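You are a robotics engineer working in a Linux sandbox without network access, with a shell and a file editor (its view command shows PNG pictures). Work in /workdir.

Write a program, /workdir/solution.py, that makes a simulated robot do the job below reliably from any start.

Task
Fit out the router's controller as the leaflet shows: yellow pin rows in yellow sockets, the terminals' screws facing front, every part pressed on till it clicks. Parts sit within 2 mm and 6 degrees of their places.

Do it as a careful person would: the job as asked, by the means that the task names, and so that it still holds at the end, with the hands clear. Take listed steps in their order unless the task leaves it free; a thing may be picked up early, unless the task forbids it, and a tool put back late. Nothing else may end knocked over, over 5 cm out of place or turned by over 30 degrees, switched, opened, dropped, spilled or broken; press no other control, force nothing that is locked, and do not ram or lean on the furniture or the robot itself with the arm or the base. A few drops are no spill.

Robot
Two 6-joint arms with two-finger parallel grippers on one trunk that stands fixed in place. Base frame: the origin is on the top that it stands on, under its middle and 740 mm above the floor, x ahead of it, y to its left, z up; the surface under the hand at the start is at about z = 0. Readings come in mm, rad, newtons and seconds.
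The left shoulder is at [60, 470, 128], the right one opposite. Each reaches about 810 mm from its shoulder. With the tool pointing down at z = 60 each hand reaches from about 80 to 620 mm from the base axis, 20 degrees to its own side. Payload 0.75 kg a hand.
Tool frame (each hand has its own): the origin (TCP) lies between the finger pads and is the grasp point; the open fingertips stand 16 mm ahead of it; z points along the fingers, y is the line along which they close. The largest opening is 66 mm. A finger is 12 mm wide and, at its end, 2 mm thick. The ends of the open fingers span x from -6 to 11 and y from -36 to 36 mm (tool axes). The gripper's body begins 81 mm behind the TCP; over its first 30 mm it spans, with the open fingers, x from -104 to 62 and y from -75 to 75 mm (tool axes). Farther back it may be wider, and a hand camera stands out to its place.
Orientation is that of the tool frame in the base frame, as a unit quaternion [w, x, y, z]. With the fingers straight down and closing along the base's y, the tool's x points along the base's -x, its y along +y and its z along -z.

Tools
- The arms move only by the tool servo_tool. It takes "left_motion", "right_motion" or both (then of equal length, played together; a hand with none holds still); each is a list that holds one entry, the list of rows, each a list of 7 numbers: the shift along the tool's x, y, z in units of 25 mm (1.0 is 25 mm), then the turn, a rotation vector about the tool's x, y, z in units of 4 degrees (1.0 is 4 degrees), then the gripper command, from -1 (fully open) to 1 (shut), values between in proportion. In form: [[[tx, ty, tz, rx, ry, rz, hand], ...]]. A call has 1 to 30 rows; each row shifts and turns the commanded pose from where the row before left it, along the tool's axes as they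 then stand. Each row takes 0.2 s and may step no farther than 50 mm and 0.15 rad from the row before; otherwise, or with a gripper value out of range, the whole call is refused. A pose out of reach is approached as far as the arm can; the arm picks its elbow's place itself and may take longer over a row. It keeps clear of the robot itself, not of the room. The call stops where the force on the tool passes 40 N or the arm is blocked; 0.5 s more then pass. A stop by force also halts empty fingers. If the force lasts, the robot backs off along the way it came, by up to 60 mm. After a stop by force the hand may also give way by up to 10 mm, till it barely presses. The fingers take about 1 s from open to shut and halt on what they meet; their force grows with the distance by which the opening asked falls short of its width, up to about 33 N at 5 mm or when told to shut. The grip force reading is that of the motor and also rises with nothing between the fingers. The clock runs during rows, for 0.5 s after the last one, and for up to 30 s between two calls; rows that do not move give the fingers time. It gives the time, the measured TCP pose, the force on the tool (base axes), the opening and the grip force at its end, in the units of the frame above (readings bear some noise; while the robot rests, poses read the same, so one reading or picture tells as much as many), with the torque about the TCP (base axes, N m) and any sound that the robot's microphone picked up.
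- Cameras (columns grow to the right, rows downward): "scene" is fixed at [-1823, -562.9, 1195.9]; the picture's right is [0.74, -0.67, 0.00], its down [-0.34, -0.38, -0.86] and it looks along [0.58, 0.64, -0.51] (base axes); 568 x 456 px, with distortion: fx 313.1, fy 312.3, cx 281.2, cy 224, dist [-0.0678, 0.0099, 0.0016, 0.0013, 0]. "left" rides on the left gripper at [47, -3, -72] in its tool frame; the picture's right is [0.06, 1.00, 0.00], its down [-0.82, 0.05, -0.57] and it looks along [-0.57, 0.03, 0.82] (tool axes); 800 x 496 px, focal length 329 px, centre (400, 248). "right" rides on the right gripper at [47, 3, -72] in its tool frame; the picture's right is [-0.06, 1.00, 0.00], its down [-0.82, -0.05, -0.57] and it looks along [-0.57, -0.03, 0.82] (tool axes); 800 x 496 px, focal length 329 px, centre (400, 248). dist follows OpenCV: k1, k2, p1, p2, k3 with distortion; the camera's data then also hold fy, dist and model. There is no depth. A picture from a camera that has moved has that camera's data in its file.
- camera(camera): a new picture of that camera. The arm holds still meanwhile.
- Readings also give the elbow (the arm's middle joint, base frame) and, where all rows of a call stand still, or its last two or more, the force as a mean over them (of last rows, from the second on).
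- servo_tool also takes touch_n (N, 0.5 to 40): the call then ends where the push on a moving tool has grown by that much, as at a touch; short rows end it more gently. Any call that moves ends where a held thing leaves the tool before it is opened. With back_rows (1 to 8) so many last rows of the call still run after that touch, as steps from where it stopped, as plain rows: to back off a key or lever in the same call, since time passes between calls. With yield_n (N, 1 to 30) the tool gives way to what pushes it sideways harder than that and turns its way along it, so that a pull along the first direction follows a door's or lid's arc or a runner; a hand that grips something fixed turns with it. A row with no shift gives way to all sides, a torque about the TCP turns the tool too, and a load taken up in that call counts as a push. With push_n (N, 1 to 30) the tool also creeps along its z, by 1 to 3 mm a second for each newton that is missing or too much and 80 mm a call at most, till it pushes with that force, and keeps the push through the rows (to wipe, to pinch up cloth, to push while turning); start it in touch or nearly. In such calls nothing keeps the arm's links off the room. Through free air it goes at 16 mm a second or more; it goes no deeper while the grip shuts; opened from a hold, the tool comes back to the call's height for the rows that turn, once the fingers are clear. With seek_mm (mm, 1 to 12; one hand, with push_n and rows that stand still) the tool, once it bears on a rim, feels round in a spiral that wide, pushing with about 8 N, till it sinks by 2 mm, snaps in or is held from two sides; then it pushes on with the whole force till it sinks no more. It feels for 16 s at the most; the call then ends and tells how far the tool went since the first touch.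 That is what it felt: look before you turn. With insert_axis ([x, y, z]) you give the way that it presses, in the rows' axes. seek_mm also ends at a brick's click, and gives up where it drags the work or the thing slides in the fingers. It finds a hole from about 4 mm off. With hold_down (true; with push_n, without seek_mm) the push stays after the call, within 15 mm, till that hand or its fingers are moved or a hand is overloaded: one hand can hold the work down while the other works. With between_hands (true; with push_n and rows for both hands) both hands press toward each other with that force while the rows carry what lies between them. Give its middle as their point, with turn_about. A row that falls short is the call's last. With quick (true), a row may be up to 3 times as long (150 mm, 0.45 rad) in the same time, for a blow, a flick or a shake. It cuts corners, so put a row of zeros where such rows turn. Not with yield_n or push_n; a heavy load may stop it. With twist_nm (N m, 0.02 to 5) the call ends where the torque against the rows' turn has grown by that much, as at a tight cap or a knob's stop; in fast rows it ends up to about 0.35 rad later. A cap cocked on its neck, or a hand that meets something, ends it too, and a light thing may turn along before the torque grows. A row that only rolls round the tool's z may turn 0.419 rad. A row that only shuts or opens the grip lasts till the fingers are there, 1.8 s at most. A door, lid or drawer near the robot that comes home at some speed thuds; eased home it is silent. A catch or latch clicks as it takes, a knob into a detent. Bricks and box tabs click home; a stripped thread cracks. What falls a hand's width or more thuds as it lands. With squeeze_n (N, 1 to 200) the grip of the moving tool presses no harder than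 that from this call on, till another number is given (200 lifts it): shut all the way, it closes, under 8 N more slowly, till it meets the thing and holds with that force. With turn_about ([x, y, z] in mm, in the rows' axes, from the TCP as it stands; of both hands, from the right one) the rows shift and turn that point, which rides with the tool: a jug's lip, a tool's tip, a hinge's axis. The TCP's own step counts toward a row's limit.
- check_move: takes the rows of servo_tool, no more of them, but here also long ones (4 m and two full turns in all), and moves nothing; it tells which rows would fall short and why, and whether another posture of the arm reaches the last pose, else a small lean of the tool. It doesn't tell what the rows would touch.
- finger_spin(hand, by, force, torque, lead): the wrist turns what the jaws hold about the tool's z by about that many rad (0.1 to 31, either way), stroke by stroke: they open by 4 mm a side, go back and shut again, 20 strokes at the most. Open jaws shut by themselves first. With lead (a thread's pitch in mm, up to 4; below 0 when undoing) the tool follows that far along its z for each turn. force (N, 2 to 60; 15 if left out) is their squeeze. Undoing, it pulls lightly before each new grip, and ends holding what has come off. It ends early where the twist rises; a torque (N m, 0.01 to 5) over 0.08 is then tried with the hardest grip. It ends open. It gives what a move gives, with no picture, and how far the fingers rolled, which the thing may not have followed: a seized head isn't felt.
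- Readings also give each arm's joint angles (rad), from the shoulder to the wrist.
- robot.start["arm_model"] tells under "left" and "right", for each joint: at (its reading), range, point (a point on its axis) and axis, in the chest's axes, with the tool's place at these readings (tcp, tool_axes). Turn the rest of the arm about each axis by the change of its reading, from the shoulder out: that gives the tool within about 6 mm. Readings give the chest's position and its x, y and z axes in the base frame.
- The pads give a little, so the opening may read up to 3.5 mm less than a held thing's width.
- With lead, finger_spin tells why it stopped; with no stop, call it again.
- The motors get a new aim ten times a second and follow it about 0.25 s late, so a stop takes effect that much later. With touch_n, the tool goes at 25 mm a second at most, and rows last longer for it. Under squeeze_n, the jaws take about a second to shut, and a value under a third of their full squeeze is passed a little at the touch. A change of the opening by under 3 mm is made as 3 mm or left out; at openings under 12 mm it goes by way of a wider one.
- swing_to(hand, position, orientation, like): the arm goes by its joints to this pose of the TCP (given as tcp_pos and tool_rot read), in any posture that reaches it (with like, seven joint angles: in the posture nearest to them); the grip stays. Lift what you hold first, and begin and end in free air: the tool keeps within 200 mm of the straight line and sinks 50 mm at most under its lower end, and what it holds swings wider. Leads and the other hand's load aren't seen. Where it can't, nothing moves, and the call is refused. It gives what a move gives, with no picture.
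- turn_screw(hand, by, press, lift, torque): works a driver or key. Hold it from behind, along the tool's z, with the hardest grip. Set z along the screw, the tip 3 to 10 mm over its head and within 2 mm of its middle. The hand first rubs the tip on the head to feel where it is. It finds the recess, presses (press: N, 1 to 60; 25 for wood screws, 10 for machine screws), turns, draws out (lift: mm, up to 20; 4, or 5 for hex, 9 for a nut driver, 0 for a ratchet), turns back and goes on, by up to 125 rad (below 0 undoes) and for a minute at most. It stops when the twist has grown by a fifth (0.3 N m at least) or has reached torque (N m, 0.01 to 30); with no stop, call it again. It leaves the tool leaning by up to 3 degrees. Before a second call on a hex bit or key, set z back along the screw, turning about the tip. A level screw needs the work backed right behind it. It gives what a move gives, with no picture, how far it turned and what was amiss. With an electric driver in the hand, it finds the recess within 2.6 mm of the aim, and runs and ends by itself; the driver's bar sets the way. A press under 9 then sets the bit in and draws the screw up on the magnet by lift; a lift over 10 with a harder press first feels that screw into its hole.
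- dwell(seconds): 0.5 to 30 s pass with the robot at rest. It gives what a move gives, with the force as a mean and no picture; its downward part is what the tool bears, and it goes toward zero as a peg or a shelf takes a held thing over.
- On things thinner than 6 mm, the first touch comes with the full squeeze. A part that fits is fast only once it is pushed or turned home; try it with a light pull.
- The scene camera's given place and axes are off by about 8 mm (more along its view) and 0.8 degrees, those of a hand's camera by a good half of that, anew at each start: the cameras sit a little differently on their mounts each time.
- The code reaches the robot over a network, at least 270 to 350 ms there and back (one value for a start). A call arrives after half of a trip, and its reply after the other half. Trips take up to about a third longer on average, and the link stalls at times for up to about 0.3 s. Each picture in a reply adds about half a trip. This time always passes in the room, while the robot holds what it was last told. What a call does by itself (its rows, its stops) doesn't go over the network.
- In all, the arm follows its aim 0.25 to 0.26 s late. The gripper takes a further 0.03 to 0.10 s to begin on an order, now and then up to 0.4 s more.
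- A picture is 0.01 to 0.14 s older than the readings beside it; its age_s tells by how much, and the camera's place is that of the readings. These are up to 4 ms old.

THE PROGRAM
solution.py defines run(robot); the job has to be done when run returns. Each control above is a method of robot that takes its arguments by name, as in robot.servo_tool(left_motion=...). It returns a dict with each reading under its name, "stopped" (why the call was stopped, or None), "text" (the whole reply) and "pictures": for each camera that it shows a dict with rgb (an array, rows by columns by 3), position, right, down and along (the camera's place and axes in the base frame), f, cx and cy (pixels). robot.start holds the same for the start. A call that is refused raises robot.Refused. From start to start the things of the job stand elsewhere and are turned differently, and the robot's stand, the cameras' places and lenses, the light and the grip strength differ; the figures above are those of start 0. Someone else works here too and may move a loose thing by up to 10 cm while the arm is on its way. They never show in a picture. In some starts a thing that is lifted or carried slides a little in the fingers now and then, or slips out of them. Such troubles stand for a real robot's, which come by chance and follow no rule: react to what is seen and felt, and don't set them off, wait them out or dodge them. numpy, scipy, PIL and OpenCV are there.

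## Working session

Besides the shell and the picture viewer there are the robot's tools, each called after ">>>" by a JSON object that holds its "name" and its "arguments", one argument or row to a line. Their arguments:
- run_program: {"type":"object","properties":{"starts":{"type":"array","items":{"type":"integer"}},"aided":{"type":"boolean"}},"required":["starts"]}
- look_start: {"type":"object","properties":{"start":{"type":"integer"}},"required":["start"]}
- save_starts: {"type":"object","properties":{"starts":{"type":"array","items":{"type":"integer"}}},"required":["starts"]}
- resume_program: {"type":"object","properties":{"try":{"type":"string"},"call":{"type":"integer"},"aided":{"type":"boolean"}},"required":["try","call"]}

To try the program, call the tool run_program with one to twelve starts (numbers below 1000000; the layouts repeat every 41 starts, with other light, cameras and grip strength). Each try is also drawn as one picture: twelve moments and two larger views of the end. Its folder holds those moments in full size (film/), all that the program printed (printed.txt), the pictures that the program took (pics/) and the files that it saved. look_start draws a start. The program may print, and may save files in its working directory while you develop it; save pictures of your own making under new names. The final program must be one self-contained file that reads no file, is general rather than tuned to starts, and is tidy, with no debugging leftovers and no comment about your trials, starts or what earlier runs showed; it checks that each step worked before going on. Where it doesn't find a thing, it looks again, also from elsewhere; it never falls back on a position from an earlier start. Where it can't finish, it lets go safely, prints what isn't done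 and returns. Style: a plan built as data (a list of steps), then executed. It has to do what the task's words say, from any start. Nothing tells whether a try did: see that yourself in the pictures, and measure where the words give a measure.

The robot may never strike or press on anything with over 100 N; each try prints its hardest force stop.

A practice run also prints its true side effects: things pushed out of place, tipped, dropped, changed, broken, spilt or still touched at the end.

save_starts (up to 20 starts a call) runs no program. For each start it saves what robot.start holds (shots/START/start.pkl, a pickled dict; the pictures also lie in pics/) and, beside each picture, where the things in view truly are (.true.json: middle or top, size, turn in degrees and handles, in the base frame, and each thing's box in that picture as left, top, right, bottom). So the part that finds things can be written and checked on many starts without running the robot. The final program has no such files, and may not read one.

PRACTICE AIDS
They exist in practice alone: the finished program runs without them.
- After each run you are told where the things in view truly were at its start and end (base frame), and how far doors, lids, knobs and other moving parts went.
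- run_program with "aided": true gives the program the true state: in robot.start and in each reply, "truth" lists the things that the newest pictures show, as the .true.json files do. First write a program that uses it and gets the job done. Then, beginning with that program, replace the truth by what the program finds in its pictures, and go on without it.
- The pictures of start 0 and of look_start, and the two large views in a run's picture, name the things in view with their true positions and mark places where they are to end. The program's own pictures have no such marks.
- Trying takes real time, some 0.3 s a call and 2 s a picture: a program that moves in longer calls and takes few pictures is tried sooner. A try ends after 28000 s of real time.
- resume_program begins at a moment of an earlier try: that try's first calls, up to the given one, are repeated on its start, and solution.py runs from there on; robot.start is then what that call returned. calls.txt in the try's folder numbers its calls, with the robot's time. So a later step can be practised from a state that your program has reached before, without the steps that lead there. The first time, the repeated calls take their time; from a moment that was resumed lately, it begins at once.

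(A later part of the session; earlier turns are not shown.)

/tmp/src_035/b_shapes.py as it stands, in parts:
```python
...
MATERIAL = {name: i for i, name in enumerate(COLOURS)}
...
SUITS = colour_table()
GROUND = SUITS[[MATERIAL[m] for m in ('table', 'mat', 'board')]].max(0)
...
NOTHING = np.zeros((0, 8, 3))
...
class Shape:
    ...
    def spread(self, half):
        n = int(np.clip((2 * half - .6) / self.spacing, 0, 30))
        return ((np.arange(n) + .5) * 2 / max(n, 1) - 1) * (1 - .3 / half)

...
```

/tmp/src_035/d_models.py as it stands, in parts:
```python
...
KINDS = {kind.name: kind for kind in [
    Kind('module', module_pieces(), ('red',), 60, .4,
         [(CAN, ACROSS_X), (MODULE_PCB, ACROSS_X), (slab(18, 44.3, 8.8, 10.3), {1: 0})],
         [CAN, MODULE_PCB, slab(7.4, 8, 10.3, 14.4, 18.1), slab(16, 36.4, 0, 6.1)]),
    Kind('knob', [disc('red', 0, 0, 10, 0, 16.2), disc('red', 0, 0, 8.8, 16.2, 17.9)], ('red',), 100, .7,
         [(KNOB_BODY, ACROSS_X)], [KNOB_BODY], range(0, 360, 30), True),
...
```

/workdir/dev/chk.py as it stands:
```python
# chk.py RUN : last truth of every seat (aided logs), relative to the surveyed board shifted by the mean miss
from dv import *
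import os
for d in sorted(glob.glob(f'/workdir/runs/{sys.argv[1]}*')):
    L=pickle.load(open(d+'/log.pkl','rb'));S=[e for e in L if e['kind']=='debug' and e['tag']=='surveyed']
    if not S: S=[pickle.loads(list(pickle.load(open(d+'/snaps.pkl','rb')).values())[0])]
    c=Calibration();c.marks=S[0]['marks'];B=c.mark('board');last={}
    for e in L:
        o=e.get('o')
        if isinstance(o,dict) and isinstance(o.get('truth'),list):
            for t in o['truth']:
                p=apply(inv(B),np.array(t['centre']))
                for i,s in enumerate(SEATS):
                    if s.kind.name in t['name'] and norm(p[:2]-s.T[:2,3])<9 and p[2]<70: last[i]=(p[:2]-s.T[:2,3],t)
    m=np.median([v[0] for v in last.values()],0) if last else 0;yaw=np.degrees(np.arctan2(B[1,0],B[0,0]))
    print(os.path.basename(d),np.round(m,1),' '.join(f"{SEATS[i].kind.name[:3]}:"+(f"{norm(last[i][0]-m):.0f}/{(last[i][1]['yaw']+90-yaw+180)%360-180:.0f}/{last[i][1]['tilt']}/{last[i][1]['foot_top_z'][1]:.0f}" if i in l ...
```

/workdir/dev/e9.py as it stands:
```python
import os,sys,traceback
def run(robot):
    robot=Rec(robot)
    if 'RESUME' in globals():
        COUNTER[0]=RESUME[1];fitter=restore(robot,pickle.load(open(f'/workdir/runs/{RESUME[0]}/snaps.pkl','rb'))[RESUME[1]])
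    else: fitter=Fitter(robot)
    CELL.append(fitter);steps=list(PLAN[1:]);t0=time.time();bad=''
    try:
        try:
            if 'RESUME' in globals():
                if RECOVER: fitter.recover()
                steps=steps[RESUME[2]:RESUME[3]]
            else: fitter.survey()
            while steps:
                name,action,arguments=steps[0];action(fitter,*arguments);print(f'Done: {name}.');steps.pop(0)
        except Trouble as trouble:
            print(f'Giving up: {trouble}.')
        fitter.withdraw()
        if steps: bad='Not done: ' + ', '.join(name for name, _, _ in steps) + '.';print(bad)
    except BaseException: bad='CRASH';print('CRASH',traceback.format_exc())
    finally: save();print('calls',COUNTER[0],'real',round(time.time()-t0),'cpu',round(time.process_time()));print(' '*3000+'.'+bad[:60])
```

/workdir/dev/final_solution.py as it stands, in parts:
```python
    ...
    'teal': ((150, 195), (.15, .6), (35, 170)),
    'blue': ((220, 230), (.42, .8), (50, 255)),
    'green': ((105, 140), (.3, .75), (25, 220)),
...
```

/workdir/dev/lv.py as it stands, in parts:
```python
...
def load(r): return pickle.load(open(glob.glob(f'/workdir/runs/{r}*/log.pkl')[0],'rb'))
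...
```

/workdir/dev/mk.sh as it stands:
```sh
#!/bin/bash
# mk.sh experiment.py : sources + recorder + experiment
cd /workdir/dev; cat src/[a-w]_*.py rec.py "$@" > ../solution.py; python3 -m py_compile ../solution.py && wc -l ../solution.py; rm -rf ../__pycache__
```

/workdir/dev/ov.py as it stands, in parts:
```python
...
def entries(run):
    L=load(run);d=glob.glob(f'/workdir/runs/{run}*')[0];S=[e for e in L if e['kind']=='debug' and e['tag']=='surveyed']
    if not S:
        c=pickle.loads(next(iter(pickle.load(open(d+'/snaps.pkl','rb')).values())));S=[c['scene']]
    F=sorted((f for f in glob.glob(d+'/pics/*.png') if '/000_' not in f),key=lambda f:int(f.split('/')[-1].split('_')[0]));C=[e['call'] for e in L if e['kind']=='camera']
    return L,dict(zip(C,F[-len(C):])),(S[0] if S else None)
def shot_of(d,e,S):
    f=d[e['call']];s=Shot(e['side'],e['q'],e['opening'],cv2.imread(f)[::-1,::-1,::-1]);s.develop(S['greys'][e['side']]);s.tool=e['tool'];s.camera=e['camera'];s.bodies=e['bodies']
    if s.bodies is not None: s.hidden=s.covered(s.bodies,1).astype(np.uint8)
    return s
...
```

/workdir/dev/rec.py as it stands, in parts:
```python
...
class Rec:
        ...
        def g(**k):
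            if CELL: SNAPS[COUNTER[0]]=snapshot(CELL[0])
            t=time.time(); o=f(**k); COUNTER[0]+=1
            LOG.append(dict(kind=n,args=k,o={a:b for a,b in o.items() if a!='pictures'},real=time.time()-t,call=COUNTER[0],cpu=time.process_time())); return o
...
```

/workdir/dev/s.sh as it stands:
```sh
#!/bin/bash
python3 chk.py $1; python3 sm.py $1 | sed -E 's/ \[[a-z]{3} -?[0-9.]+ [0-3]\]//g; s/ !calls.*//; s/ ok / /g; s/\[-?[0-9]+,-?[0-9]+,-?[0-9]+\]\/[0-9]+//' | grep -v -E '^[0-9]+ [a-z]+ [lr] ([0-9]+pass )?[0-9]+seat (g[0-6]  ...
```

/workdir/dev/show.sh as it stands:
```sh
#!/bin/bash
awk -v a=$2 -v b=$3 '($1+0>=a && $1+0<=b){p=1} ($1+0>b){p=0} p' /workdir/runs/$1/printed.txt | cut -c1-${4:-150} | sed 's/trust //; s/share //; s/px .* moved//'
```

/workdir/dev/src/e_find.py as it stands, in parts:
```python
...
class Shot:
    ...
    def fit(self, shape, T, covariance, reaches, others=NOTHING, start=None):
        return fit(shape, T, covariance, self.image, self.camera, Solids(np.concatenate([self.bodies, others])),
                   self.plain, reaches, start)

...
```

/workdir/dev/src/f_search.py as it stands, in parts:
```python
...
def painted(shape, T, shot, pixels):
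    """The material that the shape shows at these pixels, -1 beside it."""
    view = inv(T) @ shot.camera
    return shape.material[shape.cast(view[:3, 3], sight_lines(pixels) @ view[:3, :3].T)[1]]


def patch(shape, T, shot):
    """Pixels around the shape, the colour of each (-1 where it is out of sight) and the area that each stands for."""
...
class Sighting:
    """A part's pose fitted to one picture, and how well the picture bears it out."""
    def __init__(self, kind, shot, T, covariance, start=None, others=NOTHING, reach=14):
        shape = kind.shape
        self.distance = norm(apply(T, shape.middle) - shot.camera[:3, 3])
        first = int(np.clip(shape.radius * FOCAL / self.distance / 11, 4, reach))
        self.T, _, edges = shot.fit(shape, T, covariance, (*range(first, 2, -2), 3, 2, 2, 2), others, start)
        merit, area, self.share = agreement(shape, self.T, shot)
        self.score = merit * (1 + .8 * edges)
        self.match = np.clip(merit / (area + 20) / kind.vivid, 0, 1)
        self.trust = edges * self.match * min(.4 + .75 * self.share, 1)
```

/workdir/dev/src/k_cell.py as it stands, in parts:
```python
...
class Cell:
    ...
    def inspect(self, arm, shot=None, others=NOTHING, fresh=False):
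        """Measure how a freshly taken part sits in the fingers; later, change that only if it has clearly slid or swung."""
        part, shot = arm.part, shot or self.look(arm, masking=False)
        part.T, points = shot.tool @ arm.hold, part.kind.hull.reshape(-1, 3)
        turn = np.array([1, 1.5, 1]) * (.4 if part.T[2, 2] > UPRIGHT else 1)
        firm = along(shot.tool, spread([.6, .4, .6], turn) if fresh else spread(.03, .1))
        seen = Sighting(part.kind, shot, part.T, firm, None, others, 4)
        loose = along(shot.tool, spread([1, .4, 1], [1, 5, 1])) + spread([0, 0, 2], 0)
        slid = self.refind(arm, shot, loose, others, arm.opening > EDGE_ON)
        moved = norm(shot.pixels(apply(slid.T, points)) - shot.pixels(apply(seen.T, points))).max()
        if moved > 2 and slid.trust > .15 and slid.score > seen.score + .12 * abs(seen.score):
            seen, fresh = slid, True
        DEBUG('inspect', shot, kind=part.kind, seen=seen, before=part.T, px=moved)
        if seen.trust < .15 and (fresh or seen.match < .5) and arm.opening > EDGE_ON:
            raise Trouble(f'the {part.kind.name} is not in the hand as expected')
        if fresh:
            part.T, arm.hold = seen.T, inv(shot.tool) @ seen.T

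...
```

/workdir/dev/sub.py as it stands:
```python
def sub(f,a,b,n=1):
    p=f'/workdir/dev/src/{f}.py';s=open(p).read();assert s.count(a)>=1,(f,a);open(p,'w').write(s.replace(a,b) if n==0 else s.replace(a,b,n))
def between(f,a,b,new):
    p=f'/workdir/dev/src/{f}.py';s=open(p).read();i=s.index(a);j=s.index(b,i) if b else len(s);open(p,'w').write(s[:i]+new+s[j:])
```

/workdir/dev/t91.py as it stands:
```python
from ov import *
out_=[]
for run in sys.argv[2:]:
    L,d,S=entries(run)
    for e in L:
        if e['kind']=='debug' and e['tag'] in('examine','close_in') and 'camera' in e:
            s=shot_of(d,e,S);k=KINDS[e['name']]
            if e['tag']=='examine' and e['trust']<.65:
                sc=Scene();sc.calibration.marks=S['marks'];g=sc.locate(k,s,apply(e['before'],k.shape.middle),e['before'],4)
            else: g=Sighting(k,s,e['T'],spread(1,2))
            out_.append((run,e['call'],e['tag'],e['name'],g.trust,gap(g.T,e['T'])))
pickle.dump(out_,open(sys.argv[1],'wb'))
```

```bash
cd /workdir/dev; export OMP_NUM_THREADS=1 OPENBLAS_NUM_THREADS=1; cat > t92.py <<'E'
from ov import *
for run in sys.argv[1:]:
  L,d,S=entries(run);print(run,S['greys'])
  D=[e for e in L if e['kind']=='debug' and 'camera' in e and e.get('name')=='relay' and e['tag']=='inspect']
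  B={e['call']:e for e in L if e['kind']=='debug' and e['tag']=='board'}
  for e in D[:9]:
    s=shot_of(d,e,S);TT=e['before']
    sh=KINDS['relay'].shape;px,col,a=patch(sh,TT,s);m=painted(sh,TT,s,px);on=(m==MATERIAL['blue'])&(col>=0);p=px[on]
    im=s.image[p[:,1],p[:,0]];hsv=cv2.cvtColor(im[None],cv2.COLOR_RGB2HSV)[0];g=Sighting(KINDS['relay'],s,TT,spread(.03,.1),None,NOTHING,4)
    o=np.argsort(hsv[:,2]);n=len(o)
    print(e['call'],e['side'][0],'hsv',*[np.median(hsv[o[int(a*n):int(b*n)]],0).round(2) for a,b in((0,.3),(.3,.7),(.7,1))],'suits',SUITS[MATERIAL['blue'],col[on]].mean().round(2),'ground',GROUND[col[on]].mean().round(2),'match %.2f edges %.2f'%(g.match,g.trust/max(g.match,1e-6)))
E
python3 t92.py 036_start21 036_start23 034_start52 034_start53 034_start56 034_start88; grep -n "relay" src/d_models.py
```

```text
036_start21 {'left': array([118., 124., 126.], dtype=float32), 'right': array([118., 134., 143.], dtype=float32)}
239 l hsv [222.85   0.64 113.13] [221.93   0.63 146.7 ] [221.94   0.61 156.53] suits 0.97 ground 0.12 match 1.00 edges 0.51
242 l hsv [219.83   0.77  71.26] [219.91   0.76  77.09] [220.65   0.73  83.22] suits 0.93 ground 0.45 match 0.68 edges 0.70
254 r hsv [218.25   0.81  74.03] [218.42   0.79  91.38] [221.79   0.63 114.72] suits 0.82 ground 0.56 match 0.36 edges 0.78
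256 r hsv [219.83   0.84  30.79] [218.87   0.8   59.65] [221.47   0.65  82.65] suits 0.55 ground 0.55 match 0.00 edges 0.00
258 r hsv [219.44   0.83  33.28] [218.83   0.79  64.26] [221.61   0.64  88.21] suits 0.58 ground 0.55 match 0.00 edges 0.00
260 r hsv [218.78   0.82  36.14] [218.69   0.78  69.39] [221.62   0.63  96.52] suits 0.64 ground 0.6 match 0.01 edges 0.72
263 r hsv [219.75   0.81  32.85] [218.86   0.78  66.94] [222.82   0.59  94.31] suits 0.58 ground 0.53 match 0.01 edges 0.68
278 r hsv [223.24   0.58  95.88] [223.57   0.57 109.6 ] [224.23   0.52 131.78] suits 0.98 ground 0.09 match 1.00 edges 0.39
281 r hsv [219.04   0.8   35.65] [218.92   0.76  81.75] [220.57   0.67  96.8 ] suits 0.69 ground 0.58 match 0.11 edges 0.50
036_start23 {'left': array([166., 159., 149.], dtype=float32), 'right': array([156., 155., 149.], dtype=float32)}
488 l hsv [223.15   0.48 128.54] [221.54   0.64 137.97] [221.81   0.61 149.3 ] suits 1.0 ground 0.13 match 1.00 edges 0.25
492 l hsv [220.93   0.71 114.35] [221.18   0.71 120.55] [222.92   0.49 209.17] suits 0.96 ground 0.16 match 1.00 edges 0.52
511 r hsv [223.42   0.59  45.55] [222.77   0.61  52.55] [223.51   0.5   78.14] suits 0.89 ground 0.32 match 0.82 edges 0.41
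514 r hsv [221.8    0.66  64.2 ] [221.12   0.66  80.23] [221.36   0.66  91.24] suits 0.96 ground 0.37 match 0.83 edges 0.87
516 r hsv [221.53   0.65  71.17] [220.9    0.66  86.38] [221.58   0.65  98.6 ] suits 0.95 ground 0.38 match 0.79 edges 0.81
519 r hsv [221.53   0.65  70.9 ] [220.88   0.66  81.51] [221.67   0.65  99.91] suits 0.95 ground 0.38 match 0.81 edges 0.77
034_start52 {'left': array([119., 124., 117.], dtype=float32), 'right': array([111., 117., 110.], dtype=float32)}
213 l hsv [221.3    0.68  99.03] [221.74   0.67 133.11] [222.04   0.64 145.96] suits 0.97 ground 0.16 match 1.00 edges 0.44
217 l hsv [221.76   0.68 107.49] [221.92   0.68 118.31] [222.87   0.59 146.65] suits 0.98 ground 0.12 match 1.00 edges 0.82
239 r hsv [222.14   0.67  40.96] [222.56   0.65  54.02] [236.43   0.42  70.3 ] suits 0.66 ground 0.31 match 0.42 edges 0.31
242 r hsv [222.8    0.63  64.83] [221.13   0.67  81.66] [221.     0.68  93.19] suits 0.96 ground 0.35 match 0.88 edges 0.63
244 r hsv [222.36   0.64  61.17] [220.03   0.7   75.  ] [221.17   0.68  89.49] suits 0.89 ground 0.45 match 0.58 edges 0.63
247 r hsv [221.66   0.66  58.02] [218.79   0.8   69.13] [221.56   0.68  87.08] suits 0.86 ground 0.47 match 0.55 edges 0.68
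250 r hsv [222.24   0.64  59.09] [218.67   0.8   71.19] [221.32   0.68  87.83] suits 0.87 ground 0.45 match 0.59 edges 0.73
034_start53 {'left': array([174., 165., 152.], dtype=float32), 'right': array([139., 149., 149.], dtype=float32)}
201 l hsv [220.48   0.69  55.04] [220.23   0.7   73.01] [224.28   0.49 100.3 ] suits 0.84 ground 0.39 match 0.62 edges 0.76
204 l hsv [222.02   0.69  60.94] [221.1   0.7  75.3] [219.89   0.67 168.71] suits 0.95 ground 0.35 match 0.87 edges 0.67
216 r hsv [222.55   0.58 101.52] [224.28   0.55 115.32] [224.47   0.46 131.34] suits 0.94 ground 0.12 match 1.00 edges 0.56
219 r hsv [219.65   0.75  44.97] [220.33   0.69  55.54] [220.84   0.67  90.13] suits 0.87 ground 0.5 match 0.52 edges 0.67
221 r hsv [219.44   0.75  45.64] [220.15   0.69  56.88] [219.65   0.73  84.74] suits 0.88 ground 0.56 match 0.43 edges 0.75
224 r hsv [219.61   0.74  46.99] [220.23   0.69  58.09] [219.54   0.73  88.14] suits 0.89 ground 0.56 match 0.47 edges 0.69
227 r hsv [219.47   0.74  45.46] [220.18   0.69  56.59] [219.5    0.74  85.46] suits 0.87 ground 0.58 match 0.42 edges 0.66
034_start56 {'left': array([122., 119., 111.], dtype=float32), 'right': array([104., 106., 102.], dtype=float32)}
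43 l hsv [223.79   0.55  80.91] [223.9    0.55 105.1 ] [224.51   0.52 118.03] suits 0.97 ground 0.13 match 1.00 edges 0.40
220 l hsv [223.55   0.54  50.37] [223.69   0.55  57.35] [226.62   0.36 176.05] suits 0.8 ground 0.21 match 0.88 edges 0.65
222 l hsv [224.59   0.51  41.74] [225.12   0.54  50.33] [225.94   0.47 152.13] suits 0.83 ground 0.2 match 0.94 edges 0.56
234 r hsv [222.82   0.7   30.74] [221.34   0.71  36.55] [220.81   0.73 103.58] suits 0.5 ground 0.42 match 0.03 edges 0.42
236 r hsv [222.24   0.7   30.77] [221.24   0.71  36.5 ] [220.82   0.73 104.35] suits 0.5 ground 0.44 match 0.00 edges 0.40
239 r hsv [219.59   0.8   51.98] [219.55   0.76  78.4 ] [220.94   0.67 109.11] suits 0.89 ground 0.5 match 0.57 edges 0.41
241 r hsv [219.84   0.81  42.95] [219.8    0.78  70.71] [220.57   0.72  97.37] suits 0.83 ground 0.49 match 0.48 edges 0.70
244 r hsv [219.66   0.81  45.98] [219.25   0.78  75.29] [220.15   0.73  98.43] suits 0.85 ground 0.54 match 0.44 edges 0.59
034_start88 {'left': array([129., 135., 130.], dtype=float32), 'right': array([122., 126., 121.], dtype=float32)}
210 l hsv [225.35   0.59  78.52] [224.08   0.64  90.99] [222.76   0.64 123.06] suits 0.93 ground 0.08 match 1.00 edges 0.63
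213 l hsv [225.04   0.49  67.02] [224.3    0.52  77.1 ] [224.42   0.54 103.89] suits 0.95 ground 0.13 match 1.00 edges 0.60
226 r hsv [222.74   0.6   69.41] [221.85   0.63  79.6 ] [221.69   0.64  90.73] suits 0.9 ground 0.29 match 0.69 edges 0.22
228 r hsv [225.01   0.44  37.22] [219.48   0.77  51.88] [222.4    0.61  64.43] suits 0.72 ground 0.46 match 0.34 edges 0.56
230 r hsv [223.85   0.44  39.14] [219.81   0.81  44.98] [222.84   0.6   65.45] suits 0.68 ground 0.45 match 0.34 edges 0.54
233 r hsv [223.28   0.52  38.19] [220.37   0.8   43.15] [223.27   0.59  64.25] suits 0.64 ground 0.42 match 0.31 edges 0.37
236 r hsv [226.4    0.39  43.75] [220.39   0.73  62.3 ] [222.72   0.6   71.12] suits 0.82 ground 0.37 match 0.62 edges 0.48
238 r hsv [223.61   0.46  41.9 ] [219.86   0.76  51.42] [223.22   0.6   68.31] suits 0.79 ground 0.43 match 0.47 edges 0.61
240 r hsv [222.04   0.7   44.31] [220.26   0.78  49.2 ] [223.23   0.59  72.95] suits 0.81 ground 0.42 match 0.56 edges 0.70
50:def relay_pieces():
113:    Kind('relay', relay_pieces(), ('blue',), 90, .6, [(RELAY_BODY, EITHER)],
139:         Seat('module', -5, 8, 12, 6.5), Seat('relay', -5, 66, 12, 6.5), Seat('fuse', -5, -41, 11.5, 7),
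```

```bash
cd /workdir/dev; export OMP_NUM_THREADS=1 OPENBLAS_NUM_THREADS=1; cat > ed_tmp.py <<'E'
from sub import *
sub('b_shapes',"'blue': ((220, 230), (.42, .8), (50, 255))","'blue': ((219, 230), (.42, .84), (35, 255))")
sub('f_search','''        self.T, _, edges = shot.fit(''','''        self.T, _, self.edges = shot.fit(''')
sub('f_search','''merit * (1 + .8 * edges)''','''merit * (1 + .8 * self.edges)''')
sub('f_search','''self.trust = edges * self.match''','''self.trust = self.edges * self.match''')
sub('k_cell','''(fresh or seen.match < .5)''','''(fresh or max(seen.match, seen.edges) < .5)''')
E
python3 ed_tmp.py; sed -i 's#g.trust/max(g.match,1e-6)#g.edges#' t92.py; python3 t92.py 036_start21 034_start56 034_start88 | sed -E 's/hsv.*suits/suits/'
R="036_start23 036_start21 034_start52 034_start53 034_start55 034_start56 034_start84 034_start88 029_start45 029_start47"
python3 t91.py /tmp/new2.pkl $R
python3 - <<'E'
import pickle,numpy as np
a,b=(pickle.load(open(f'/tmp/{n}.pkl','rb')) for n in('new','new2'))
print(len(a),np.mean([x[4] for x in a]),np.mean([x[4] for x in b]))
for x,y in zip(a,b):
    if abs(x[4]-y[4])>.05: print(x[0][4:],x[1],x[2],x[3],round(x[4],2),round(y[4],2),np.round(y[5]))
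E
```

```text
036_start21 {'left': array([118., 124., 126.], dtype=float32), 'right': array([118., 134., 143.], dtype=float32)}
239 l suits 0.97 ground 0.12 match 1.00 edges 0.50
242 l suits 0.96 ground 0.45 match 0.73 edges 0.71
254 r suits 0.9 ground 0.56 match 0.49 edges 0.80
256 r suits 0.87 ground 0.55 match 0.46 edges 0.68
258 r suits 0.89 ground 0.55 match 0.49 edges 0.73
260 r suits 0.91 ground 0.6 match 0.46 edges 0.77
263 r suits 0.88 ground 0.53 match 0.51 edges 0.74
278 r suits 0.98 ground 0.09 match 1.00 edges 0.39
281 r suits 0.92 ground 0.58 match 0.48 edges 0.52
034_start56 {'left': array([122., 119., 111.], dtype=float32), 'right': array([104., 106., 102.], dtype=float32)}
43 l suits 0.98 ground 0.13 match 1.00 edges 0.40
220 l suits 0.82 ground 0.21 match 0.91 edges 0.66
222 l suits 0.94 ground 0.2 match 1.00 edges 0.60
234 r suits 0.9 ground 0.42 match 0.70 edges 0.43
236 r suits 0.9 ground 0.44 match 0.67 edges 0.45
239 r suits 0.95 ground 0.5 match 0.66 edges 0.47
241 r suits 0.96 ground 0.49 match 0.69 edges 0.69
244 r suits 0.95 ground 0.54 match 0.59 edges 0.63
034_start88 {'left': array([129., 135., 130.], dtype=float32), 'right': array([122., 126., 121.], dtype=float32)}
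210 l suits 0.94 ground 0.08 match 1.00 edges 0.63
213 l suits 0.95 ground 0.13 match 1.00 edges 0.61
226 r suits 0.91 ground 0.29 match 0.71 edges 0.27
228 r suits 0.87 ground 0.46 match 0.55 edges 0.58
230 r suits 0.89 ground 0.45 match 0.62 edges 0.57
233 r suits 0.88 ground 0.42 match 0.65 edges 0.41
236 r suits 0.88 ground 0.37 match 0.70 edges 0.49
238 r suits 0.89 ground 0.43 match 0.61 edges 0.64
240 r suits 0.9 ground 0.42 match 0.69 edges 0.72
736 0.7932333921959196 0.7946226121418214
start21 246 close_in relay 0.76 0.83 [1. 1.]
start21 248 close_in relay 0.44 0.53 [0. 0.]
start55 253 close_in relay 0.83 0.77 [0. 0.]
start56 210 examine relay 0.83 0.91 [0. 0.]
start56 214 close_in relay 0.81 0.91 [0. 0.]
start56 216 close_in relay 0.5 0.84 [0. 0.]
```

```bash
cd /workdir/dev; ./mk.sh e9.py
```

```text
2352 ../solution.py
```

>>> {"name": "run_program", "arguments": {
  "starts": [61,62,63,64,65,66],
  "aided": true
}}

```text
start 61: the program ran to its end; ended at 1287 s after 557 calls; force stops 0; side effects: none; picture: runs/038_start61/film.png
truly, at the start (base frame, mm): stepper driver middle [393.0, 19.0, 11.0], turned 177.0 degrees; stepper driver middle [358.0, 346.0, 11.0], turned 83.0 degrees; stepper driver middle [409.0, 279.0, 11.0], turned -165.0 degrees; relay middle [320.0, 208.0, 18.0], turned 14.0 degrees; fuse middle [393.0, -97.0, 2.0], turned -13.0 degrees; motor terminal middle [252.0, 253.0, 21.0], turned -109.0 degrees; motor terminal middle [216.0, 255.0, 21.0], turned -87.0 degrees; motor terminal middle [267.0, 206.0, 21.0], turned -64.0 degrees; cover middle [205.0, -312.0, 8.0], turned 56.0 degrees; fan middle [403.0, -38.0, 14.0], turned -130.0 degrees; speed knob middle [326.0, -372.0, 9.0], turned -43.0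 degrees; controller leaflet middle [557.0, -27.0, 133.0], turned -91.0 degrees
truly, at the end (base frame, mm): relay middle [262.0, 66.0, 24.0], turned -88.0 degrees; motor terminal middle [217.0, 68.0, 22.0], turned -90.0 degrees; motor terminal middle [217.0, 24.0, 22.0], turned -89.0 degrees; motor terminal middle [217.0, -20.0, 22.0], turned -89.0 degrees; power terminal middle [217.0, -66.0, 22.0], turned -90.0 degrees; cover middle [283.0, 0.0, 50.0], turned -90.0 degrees; fan middle [283.0, 0.0, 60.0], turned 91.0 degrees; speed knob middle [262.0, -74.0, 55.0], turned -94.0 degrees; stop pin middle [280.0, -558.0, 26.0], turned -90.0 degrees; rest button middle [225.0, -558.0, 21.0], turned -90.0 degrees; heel post middle [335.0, -580.0, 31.0], turned -90.0 degrees; stop pin middle [280.0, -610.0, 26.0], turned -90.0 degrees; rest button middle [225.0, -610.0, 21.0], turned -90.0 degrees; heel post middle [335.0, -640.0, 31.0], turned -90.0 degrees; stop pin middle [280.0, -662.0, 26.0], turned -90.0 degrees; rest button middle [225.0, -662.0, 21.0], turned -90.0 degrees
                                                                                                                                                                                                                                                                                                                                                                                                                                                                                                                                                                                                                                                                                                                                                                                                                                                                                                                                                                                                                                                                                                                                                                                                                                                                                                                                                   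                                                                                                                                                                                                                                                                                                                                                                                                                                                                                                                                                                                                                                                                                                                                                                                                                                                                                                                                                                                                                                                                                                                                                                                                                                               .

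start 62: the program ran to its end; ended at 380 s after 133 calls; force stops 0; side effects: none; picture: runs/038_start62/film.png
truly, at the start (base frame, mm): stepper driver middle [308.0, 157.0, 11.0], turned 74.0 degrees; stepper driver middle [390.0, 89.0, 11.0], turned -176.0 degrees; processor module middle [493.0, 360.0, 8.0], turned -140.0 degrees; fuse middle [289.0, 30.0, 12.0], turned -47.0 degrees; motor terminal middle [287.0, 250.0, 16.0], turned 134.0 degrees; motor terminal middle [332.0, 287.0, 21.0], turned -82.0 degrees; motor terminal middle [238.0, 270.0, 21.0], turned -74.0 degrees; power terminal middle [231.0, 229.0, 21.0], turned -84.0 degrees; cover middle [88.0, -154.0, 8.0], turned 23.0 degrees; fan middle [273.0, -248.0, 14.0], turned 11.0 degrees; speed knob middle [360.0, 28.0, 9.0], turned -158.0 degrees; heel post middle [335.0, -530.0, 31.0], turned -90.0 degrees; heel post middle [335.0, -590.0, 31.0], turned -90.0 degrees; clamping leaflet middle [534.0, -810.0, 133.0], turned -90.0 degrees
truly, at the end (base frame, mm): stepper driver middle [301.0, 50.0, 23.0], turned -90.0 degrees; cover middle [88.0, -154.0, 8.0], turned 23.0 degrees; fan middle [273.0, -248.0, 14.0], turned 11.0 degrees; stop pin middle [280.0, -508.0, 26.0], turned -90.0 degrees; rest button middle [225.0, -508.0, 21.0], turned -90.0 degrees; heel post middle [335.0, -530.0, 31.0], turned -90.0 degrees; stop pin middle [280.0, -560.0, 26.0], turned -90.0 degrees; rest button middle [225.0, -560.0, 21.0], turned -90.0 degrees; heel post middle [335.0, -590.0, 31.0], turned -90.0 degrees; stop pin middle [280.0, -612.0, 26.0], turned -90.0 degrees; rest button middle [225.0, -612.0, 21.0], turned -90.0 degrees
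                                                                                                                                                                                                                                                                                                                                                                                                                                                                                                                                                                                                                                                                                                                                                                                                                                                                                                                                                                                                                                                                                                                                                                                                                                                                                                                                                                                                                                                                                                                                                                                                                                                                                                                                                                                                                                                                                                                                                                                                                                                                                                                                                                                                                                                                                                                                                                                                                                                                                                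                                      .Not done: fit the stepper drivers, fit the processor module,

start 63: the program ran to its end; ended at 1193 s after 535 calls; force stops 0; side effects: none; picture: runs/038_start63/film.png
truly, at the start (base frame, mm): stepper driver middle [288.0, -104.0, 17.0], turned 52.0 degrees; relay middle [411.0, -26.0, 8.0], turned 66.0 degrees; fuse middle [423.0, -110.0, 2.0], turned -71.0 degrees; motor terminal middle [367.0, 162.0, 21.0], turned -61.0 degrees; motor terminal middle [330.0, 153.0, 21.0], turned -103.0 degrees; cover middle [224.0, -357.0, 8.0], turned -28.0 degrees; fan middle [354.0, -227.0, 14.0], turned -140.0 degrees; controller leaflet middle [588.0, -3.0, 133.0], turned -89.0 degrees
truly, at the end (base frame, mm): relay middle [312.0, 16.0, 24.0], turned -90.0 degrees; motor terminal middle [267.0, -26.0, 22.0], turned -90.0 degrees; motor terminal middle [267.0, 18.0, 22.0], turned -90.0 degrees; motor terminal middle [267.0, -70.0, 22.0], turned -90.0 degrees; power terminal middle [267.0, -116.0, 22.0], turned -89.0 degrees; cover middle [333.0, -50.0, 50.0], turned -90.0 degrees; fan middle [333.0, -50.0, 60.0], turned 90.0 degrees; speed knob middle [312.0, -124.0, 55.0], turned -90.0 degrees; rest button middle [275.0, -608.0, 21.0], turned -90.0 degrees; stop pin middle [330.0, -608.0, 26.0], turned -90.0 degrees; heel post middle [385.0, -630.0, 31.0], turned -90.0 degrees; rest button middle [275.0, -660.0, 21.0], turned -90.0 degrees; stop pin middle [330.0, -660.0, 26.0], turned -90.0 degrees; heel post middle [385.0, -690.0, 31.0], turned -90.0 degrees; rest button middle [275.0, -712.0, 21.0], turned -90.0 degrees; stop pin middle [330.0, -712.0, 26.0], turned -90.0 degrees
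                                                                                                                                                                                                                                                                                                                                                                                                                                                                                                                                                                                                                                                                                                                                                                                                                                                                                                                                                                                                                                                                                                                                                                                                                                                                                                                                                                                                                                                                                                                                                                                                                                                                                                                                                                                                                                                                                                                                                                                                                                                                                                                                                                                                                                                                                                                                                                                                                                                                                                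                                                                                                  .

start 64: the program ran to its end; ended at 1711 s after 735 calls; force stops 1, the hardest at 40 N; side effects: none; picture: runs/038_start64/film.png
truly, at the start (base frame, mm): stepper driver middle [414.0, -104.0, 11.0], turned -122.0 degrees; stepper driver middle [329.0, -13.0, 20.0], turned -152.0 degrees; stepper driver middle [444.0, 274.0, 11.0], turned -32.0 degrees; relay middle [409.0, -49.0, 8.0], turned 9.0 degrees; motor terminal middle [368.0, 215.0, 21.0], turned -88.0 degrees; motor terminal middle [333.0, 222.0, 21.0], turned -82.0 degrees; motor terminal middle [365.0, 131.0, 21.0], turned -120.0 degrees; power terminal middle [268.0, 123.0, 16.0], turned 89.0 degrees; cover middle [332.0, -331.0, 8.0], turned 13.0 degrees; fan middle [240.0, -221.0, 14.0], turned -84.0 degrees; speed knob middle [368.0, -214.0, 9.0], turned 121.0 degrees; controller leaflet middle [602.0, -97.0, 133.0], turned -93.0 degrees
truly, at the end (base frame, mm): processor module middle [312.0, -41.0, 20.0], turned -90.0 degrees; relay middle [312.0, 16.0, 24.0], turned -89.0 degrees; fuse middle [312.0, -92.0, 21.0], turned -88.0 degrees; motor terminal middle [267.0, 18.0, 22.0], turned -89.0 degrees; motor terminal middle [267.0, -26.0, 22.0], turned -90.0 degrees; motor terminal middle [267.0, -70.0, 22.0], turned -89.0 degrees; power terminal middle [267.0, -116.0, 22.0], turned -89.0 degrees; cover middle [333.0, -50.0, 50.0], turned -90.0 degrees; fan middle [333.0, -50.0, 60.0], turned -90.0 degrees; speed knob middle [312.0, -124.0, 55.0], turned 101.0 degrees; rest button middle [275.0, -608.0, 21.0], turned -90.0 degrees; stop pin middle [330.0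, -608.0, 26.0], turned -90.0 degrees; heel post middle [385.0, -630.0, 31.0], turned -90.0 degrees; rest button middle [275.0, -660.0, 21.0], turned -90.0 degrees; stop pin middle [330.0, -660.0, 26.0], turned -90.0 degrees; heel post middle [385.0, -690.0, 31.0], turned -90.0 degrees
                                                                                                                                                                                                                                                                                                                                                                                                                                                                                                                                                                                                                                                                                                                                                                                                                                                                                                                                                                                                                                                                                                                                                                                                                                                                                                                                                                                                                                                                                                                                                                                                                                                                                                                                                                                                                                                                                                                                                                                                                                                                                                                                                                                                 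                                                                                                                                                                                                                                                                                                                                                                                                 .

start 65: the program ran to its end; ended at 1582 s after 680 calls; force stops 0; side effects: none; picture: runs/038_start65/film.png
truly, at the start (base frame, mm): stepper driver middle [331.0, 323.0, 11.0], turned -106.0 degrees; stepper driver middle [459.0, 228.0, 11.0], turned -178.0 degrees; stepper driver middle [282.0, 3.0, 17.0], turned 72.0 degrees; processor module middle [387.0, 62.0, 8.0], turned 179.0 degrees; fuse middle [376.0, -184.0, 2.0], turned -46.0 degrees; motor terminal middle [336.0, 194.0, 21.0], turned -100.0 degrees; motor terminal middle [360.0, 133.0, 16.0], turned -141.0 degrees; cover middle [255.0, -381.0, 8.0], turned -105.0 degrees; fan middle [196.0, -191.0, 14.0], turned 60.0 degrees; controller leaflet middle [576.0, -36.0, 133.0], turned -93.0 degrees
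truly, at the end (base frame, mm): processor module middle [312.0, -42.0, 20.0], turned -90.0 degrees; relay middle [312.0, 16.0, 24.0], turned -90.0 degrees; fuse middle [312.0, -91.0, 22.0], turned -89.0 degrees; motor terminal middle [267.0, -70.0, 22.0], turned -89.0 degrees; motor terminal middle [267.0, 18.0, 22.0], turned -90.0 degrees; motor terminal middle [267.0, -26.0, 22.0], turned -89.0 degrees; power terminal middle [267.0, -116.0, 22.0], turned -90.0 degrees; cover middle [333.0, -50.0, 50.0], turned -90.0 degrees; fan middle [333.0, -50.0, 59.0], turned 0.0 degrees; speed knob middle [312.0, -124.0, 55.0], turned 142.0 degrees; rest button middle [275.0, -608.0, 21.0], turned -90.0 degrees; stop pin middle [330.0, -608.0, 26.0], turned -90.0 degrees; heel post middle [385.0, -630.0, 31.0], turned -90.0 degrees; rest button middle [275.0, -660.0, 21.0], turned -90.0 degrees; stop pin middle [330.0, -660.0, 26.0], turned -90.0 degrees; heel post middle [385.0, -690.0, 31.0], turned -90.0 degrees
                                                                                                                                                                                                                                                                                                                                                                                                                                                                                                                                                                                                                                                                                                                                                                                                                                                                                                                                                                                                                                                                                                                                                                                                                                                                                                                                                                                                                              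                                                                                                                                                                                                                                                                                                                                                                                                                                                                                                                                                                                                                                                                                                                                                                                                                                                                                                                                                                                                                                                                                                                                                                    .

start 66: the program ran to its end; ended at 1550 s after 666 calls; force stops 1, the hardest at 40 N; side effects: none; picture: runs/038_start66/film.png
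truly, at the start (base frame, mm): stepper driver middle [368.0, 286.0, 17.0], turned 39.0 degrees; stepper driver middle [421.0, 388.0, 11.0], turned 148.0 degrees; stepper driver middle [342.0, 153.0, 14.0], turned 68.0 degrees; fuse middle [459.0, 321.0, 2.0], turned 122.0 degrees; motor terminal middle [352.0, 344.0, 21.0], turned -75.0 degrees; motor terminal middle [303.0, 281.0, 21.0], turned -115.0 degrees; motor terminal middle [278.0, 231.0, 21.0], turned -87.0 degrees; cover middle [164.0, -272.0, 8.0], turned -101.0 degrees; fan middle [203.0, -93.0, 14.0], turned -71.0 degrees; heel post middle [385.0, -530.0, 31.0], turned -90.0 degrees; stop pin middle [330.0, -560.0, 26.0], turned -90.0 degrees; heel post middle [385.0, -590.0, 31.0], turned -90.0 degrees; stop pin middle [330.0, -612.0, 26.0], turned -90.0 degrees; clamping leaflet middle [584.0, -810.0, 133.0], turned -90.0 degrees
truly, at the end (base frame, mm): motor terminal middle [267.0, 74.0, 22.0], turned -89.0 degrees; motor terminal middle [267.0, 30.0, 22.0], turned -89.0 degrees; cover middle [333.0, 50.0, 50.0], turned -90.0 degrees; fan middle [333.0, 50.0, 59.0], turned -90.0 degrees; speed knob middle [312.0, -24.0, 55.0], turned 150.0 degrees; rest button middle [275.0, -508.0, 21.0], turned -90.0 degrees; stop pin middle [330.0, -508.0, 26.0], turned -90.0 degrees; heel post middle [385.0, -530.0, 31.0], turned -90.0 degrees; rest button middle [275.0, -560.0, 21.0], turned -90.0 degrees; stop pin middle [330.0, -560.0, 26.0], turned -90.0 degrees; heel post middle [385.0, -590.0, 31.0], turned -90.0 degrees; rest button middle [275.0, -612.0, 21.0], turned -90.0 degrees; stop pin middle [330.0, -612.0, 26.0], turned -90.0 degrees
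                                                                                                                                                                                                                                                                                                                                                                                                                                                                                                                                                                                                                                                                                                                                                                                                                                                                                                                                                                                                                                                                                                                                                                                                                                                                                                                                                                                                                                                                                                                                                                                                                                                                                                                                                                                                                                                                                                                                                                                                                                                                                                                                                                                                                                                                                                                                                                                                                                                                                                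                                                                                                  .
```

```bash
cd /workdir/dev; ./s.sh 038; ./show.sh 038_start62 86 140 210 | grep -v "board edges" | tail -50
```

```text
038_start61 [ 0.8 -3.1] dri:0/0/0/34 dri:0/1/0/34 dri:0/1/0/34 mod:1/1/0/28 rel:0/2/2/36 fus:0/-179/0/31 mot:0/0/0/33 mot:0/1/0/33 mot:0/1/0/33 pow:0/0/0/33 cov:0/0/0/57 fan:0/-179/1/74 kno:0/-4/0/64
038_start62 [ 4.5 -0.5] dri:?? dri:0/-0/2/35 dri:0/-0/0/34 mod:?? rel:?? fus:?? mot:?? mot:?? mot:?? pow:?? cov:?? fan:?? kno:??
038_start63 [-4.7  0.9] dri:0/0/0/34 dri:0/0/0/34 dri:0/0/0/34 mod:1/0/0/28 rel:0/0/2/36 fus:0/-180/1/31 mot:0/0/0/33 mot:0/0/0/33 mot:0/0/0/33 pow:0/1/0/33 cov:0/0/0/57 fan:0/-180/1/74 kno:0/0/0/64
038_start64 [ 3.  -1.6] dri:0/0/0/34 dri:0/1/0/34 dri:0/1/0/34 mod:1/0/0/27 rel:0/1/0/35 fus:1/2/1/31 mot:0/1/0/33 mot:0/0/0/33 mot:0/1/0/33 pow:0/1/0/33 cov:0/0/0/57 fan:0/0/2/75 kno:0/-169/0/64
038_start65 [-1.8 -0.8] dri:0/0/1/34 dri:0/0/0/34 dri:0/1/0/34 mod:0/0/1/28 rel:0/0/1/36 fus:0/1/1/31 mot:0/0/0/33 mot:0/1/0/33 mot:0/1/0/33 pow:0/0/0/33 cov:0/0/0/57 fan:0/90/0/73 kno:0/-128/0/64
038_start66 [-1.2 -0.4] dri:0/1/1/34 dri:0/1/0/34 dri:0/1/1/34 mod:1/-0/0/28 rel:0/180/1/36 fus:1/1/0/31 mot:0/1/0/33 mot:0/1/0/33 mot:0/1/0/33 pow:0/1/0/33 cov:0/-0/0/57 fan:0/-0/0/73 kno:0/-120/0/64
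== 038_start61;73 driver l !driver is not as expected.;78 driver l 86pass 102seat g3 F19  !driver is not where it was.;126 driver l 134pass 151seat g4 F19  !module is not where it was.;208 relay l 216pass 232seat g7 F19 
== 038_start62;28 fuse l 36put;42 driver l 51pass 69seat g3 F13  !there is no clear view.;89 driver l 98pass 113seat g4 F13  !there is no clear view. !there is no clear view. !there is no clear view. !there is no clear view. !there is no clear view. !there is no clear view. !there is no clear view. !there is no clear view. !there is no clear view. !there is no clear view. !there is no clear view. !there is no clear view. !there is no clear view. !there is no clear view. !there is no clear view. !there is no clear view. !there is no clear view. !there is no clear view. !there is no clear view. !there is no clear view. !there is no clear view. !there is no clear view. !there is no clear view. !there is no clear view. !there is no clear view. !there is no clear view. !there is no clear view. !there is no clear view. !there is no clear view. !there is no clear view. !there is no clear view. !there is no clear view. !there is no clear view. !there is no clear view. !there is no clear view. !there is no clear view. !there is no clear view. !there is no clear view. !there is no clear view. !there is no clear view. !there is no clear view. !there is no clear view. !there is no clear view. !there is no clear view. !there is no clear view. !there is no clear view. !there is no clear view. !there is no clear view. !there is no clear view. !there is no clear view. !there is no clear view. !there is no clear view. !there is no clear view. !there is no clear view. !there is no clear view. !there is no clear view. !there is no clear view. !there is no clear view. !there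 is no clear view. !there is no clear view. !there is no clear view. !there is no clear view. !there is no clear view. !there is no clear view. !there is no clear view. !there is no clear view. !Giving up: driver could not be fitted. !Not done: fit stepper drivers, fit processor module, fit rel
== 038_start63
== 038_start64;28 driver l !left arm was held up. !The driver has slipped out of fingers.;43 driver r !right arm was held up. !The driver has slipped out of fingers.;57 driver r !grip on driver is not right.;68 driver r !right arm was held up. !The driver has slipped out of fingers.;80 driver r !right arm was held up. !The driver has slipped out of fingers.;93 driver r !right arm was held up. !The driver has slipped out of fingers.;105 driver r !grip on driver is not right.;116 driver l !left arm was held up. !The driver has slipped out of fingers. !driver is not where it was.;134 driver r 142pass !grip on driver is not right. 162pass 183seat g4 F9 ;205 driver l 213pass 229seat g3 F13  ?;249 driver l !left arm was held up. !The driver has slipped out of fingers.;263 driver l !left arm was held up. !The driver has slipped out of fingers.;279 driver r !right arm was held up. !The driver has slipped out of fingers.;293 driver r !right arm was held up. !The driver has slipped out of fingers.;432 fuse l !fuse is not in hand as expected. 446pass 460seat g3 F16 
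== 038_start65;28 driver l 37pass 53seat g3 F19  !driver is not where it was.;177 module l 186pass 201seat g7 F23  [mod 2.4 5];294 fuse r 302pass !grip on fuse is not right. 317pass !grip on fuse is not right. 333pass !fuse is not as expected. 342put;511 power l 520pass 535seat g3 F13  [dri -0.1 5]
== 038_start66;29 driver l 38pass !right arm was held up. 57put;285 fuse l 296pass !left arm was held up. !The fuse has slipped out of fingers. !fuse is not where it was. ?;580 fan l 589seat g9 F19 ;
Backing off: there is no clear view.
Backing off: there is no clear view.
Backing off: there is no clear view.
Backing off: there is no clear view.
Backing off: there is no clear view.
Backing off: there is no clear view.
Backing off: there is no clear view.
Backing off: there is no clear view.
Backing off: there is no clear view.
Backing off: there is no clear view.
Backing off: there is no clear view.
Backing off: there is no clear view.
Backing off: there is no clear view.
Backing off: there is no clear view.
Backing off: there is no clear view.
Backing off: there is no clear view.
Backing off: there is no clear view.
Backing off: there is no clear view.
Backing off: there is no clear view.
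Backing off: there is no clear view.
Backing off: there is no clear view.
Backing off: there is no clear view.
Backing off: there is no clear view.
Backing off: there is no clear view.
Backing off: there is no clear view.
Backing off: there is no clear view.
Backing off: there is no clear view.
Backing off: there is no clear view.
Backing off: there is no clear view.
Backing off: there is no clear view.
Backing off: there is no clear view.
Backing off: there is no clear view.
Backing off: there is no clear view.
Backing off: there is no clear view.
Backing off: there is no clear view.
Backing off: there is no clear view.
Backing off: there is no clear view.
Backing off: there is no clear view.
Backing off: there is no clear view.
Backing off: there is no clear view.
Backing off: there is no clear view.
Backing off: there is no clear view.
Backing off: there is no clear view.
Backing off: there is no clear view.
Backing off: there is no clear view.
Backing off: there is no clear view.
Giving up: the driver could not be fitted.
Not done: fit the stepper drivers, fit the processor module, fit the relay, fit the fuse, fit the motor terminals, fit the power terminal, check the parts on the board, fit the cover, fit the fan, fit the speed
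calls 133 real 512 cpu 98
                                                                                                                                                                                                                  
```

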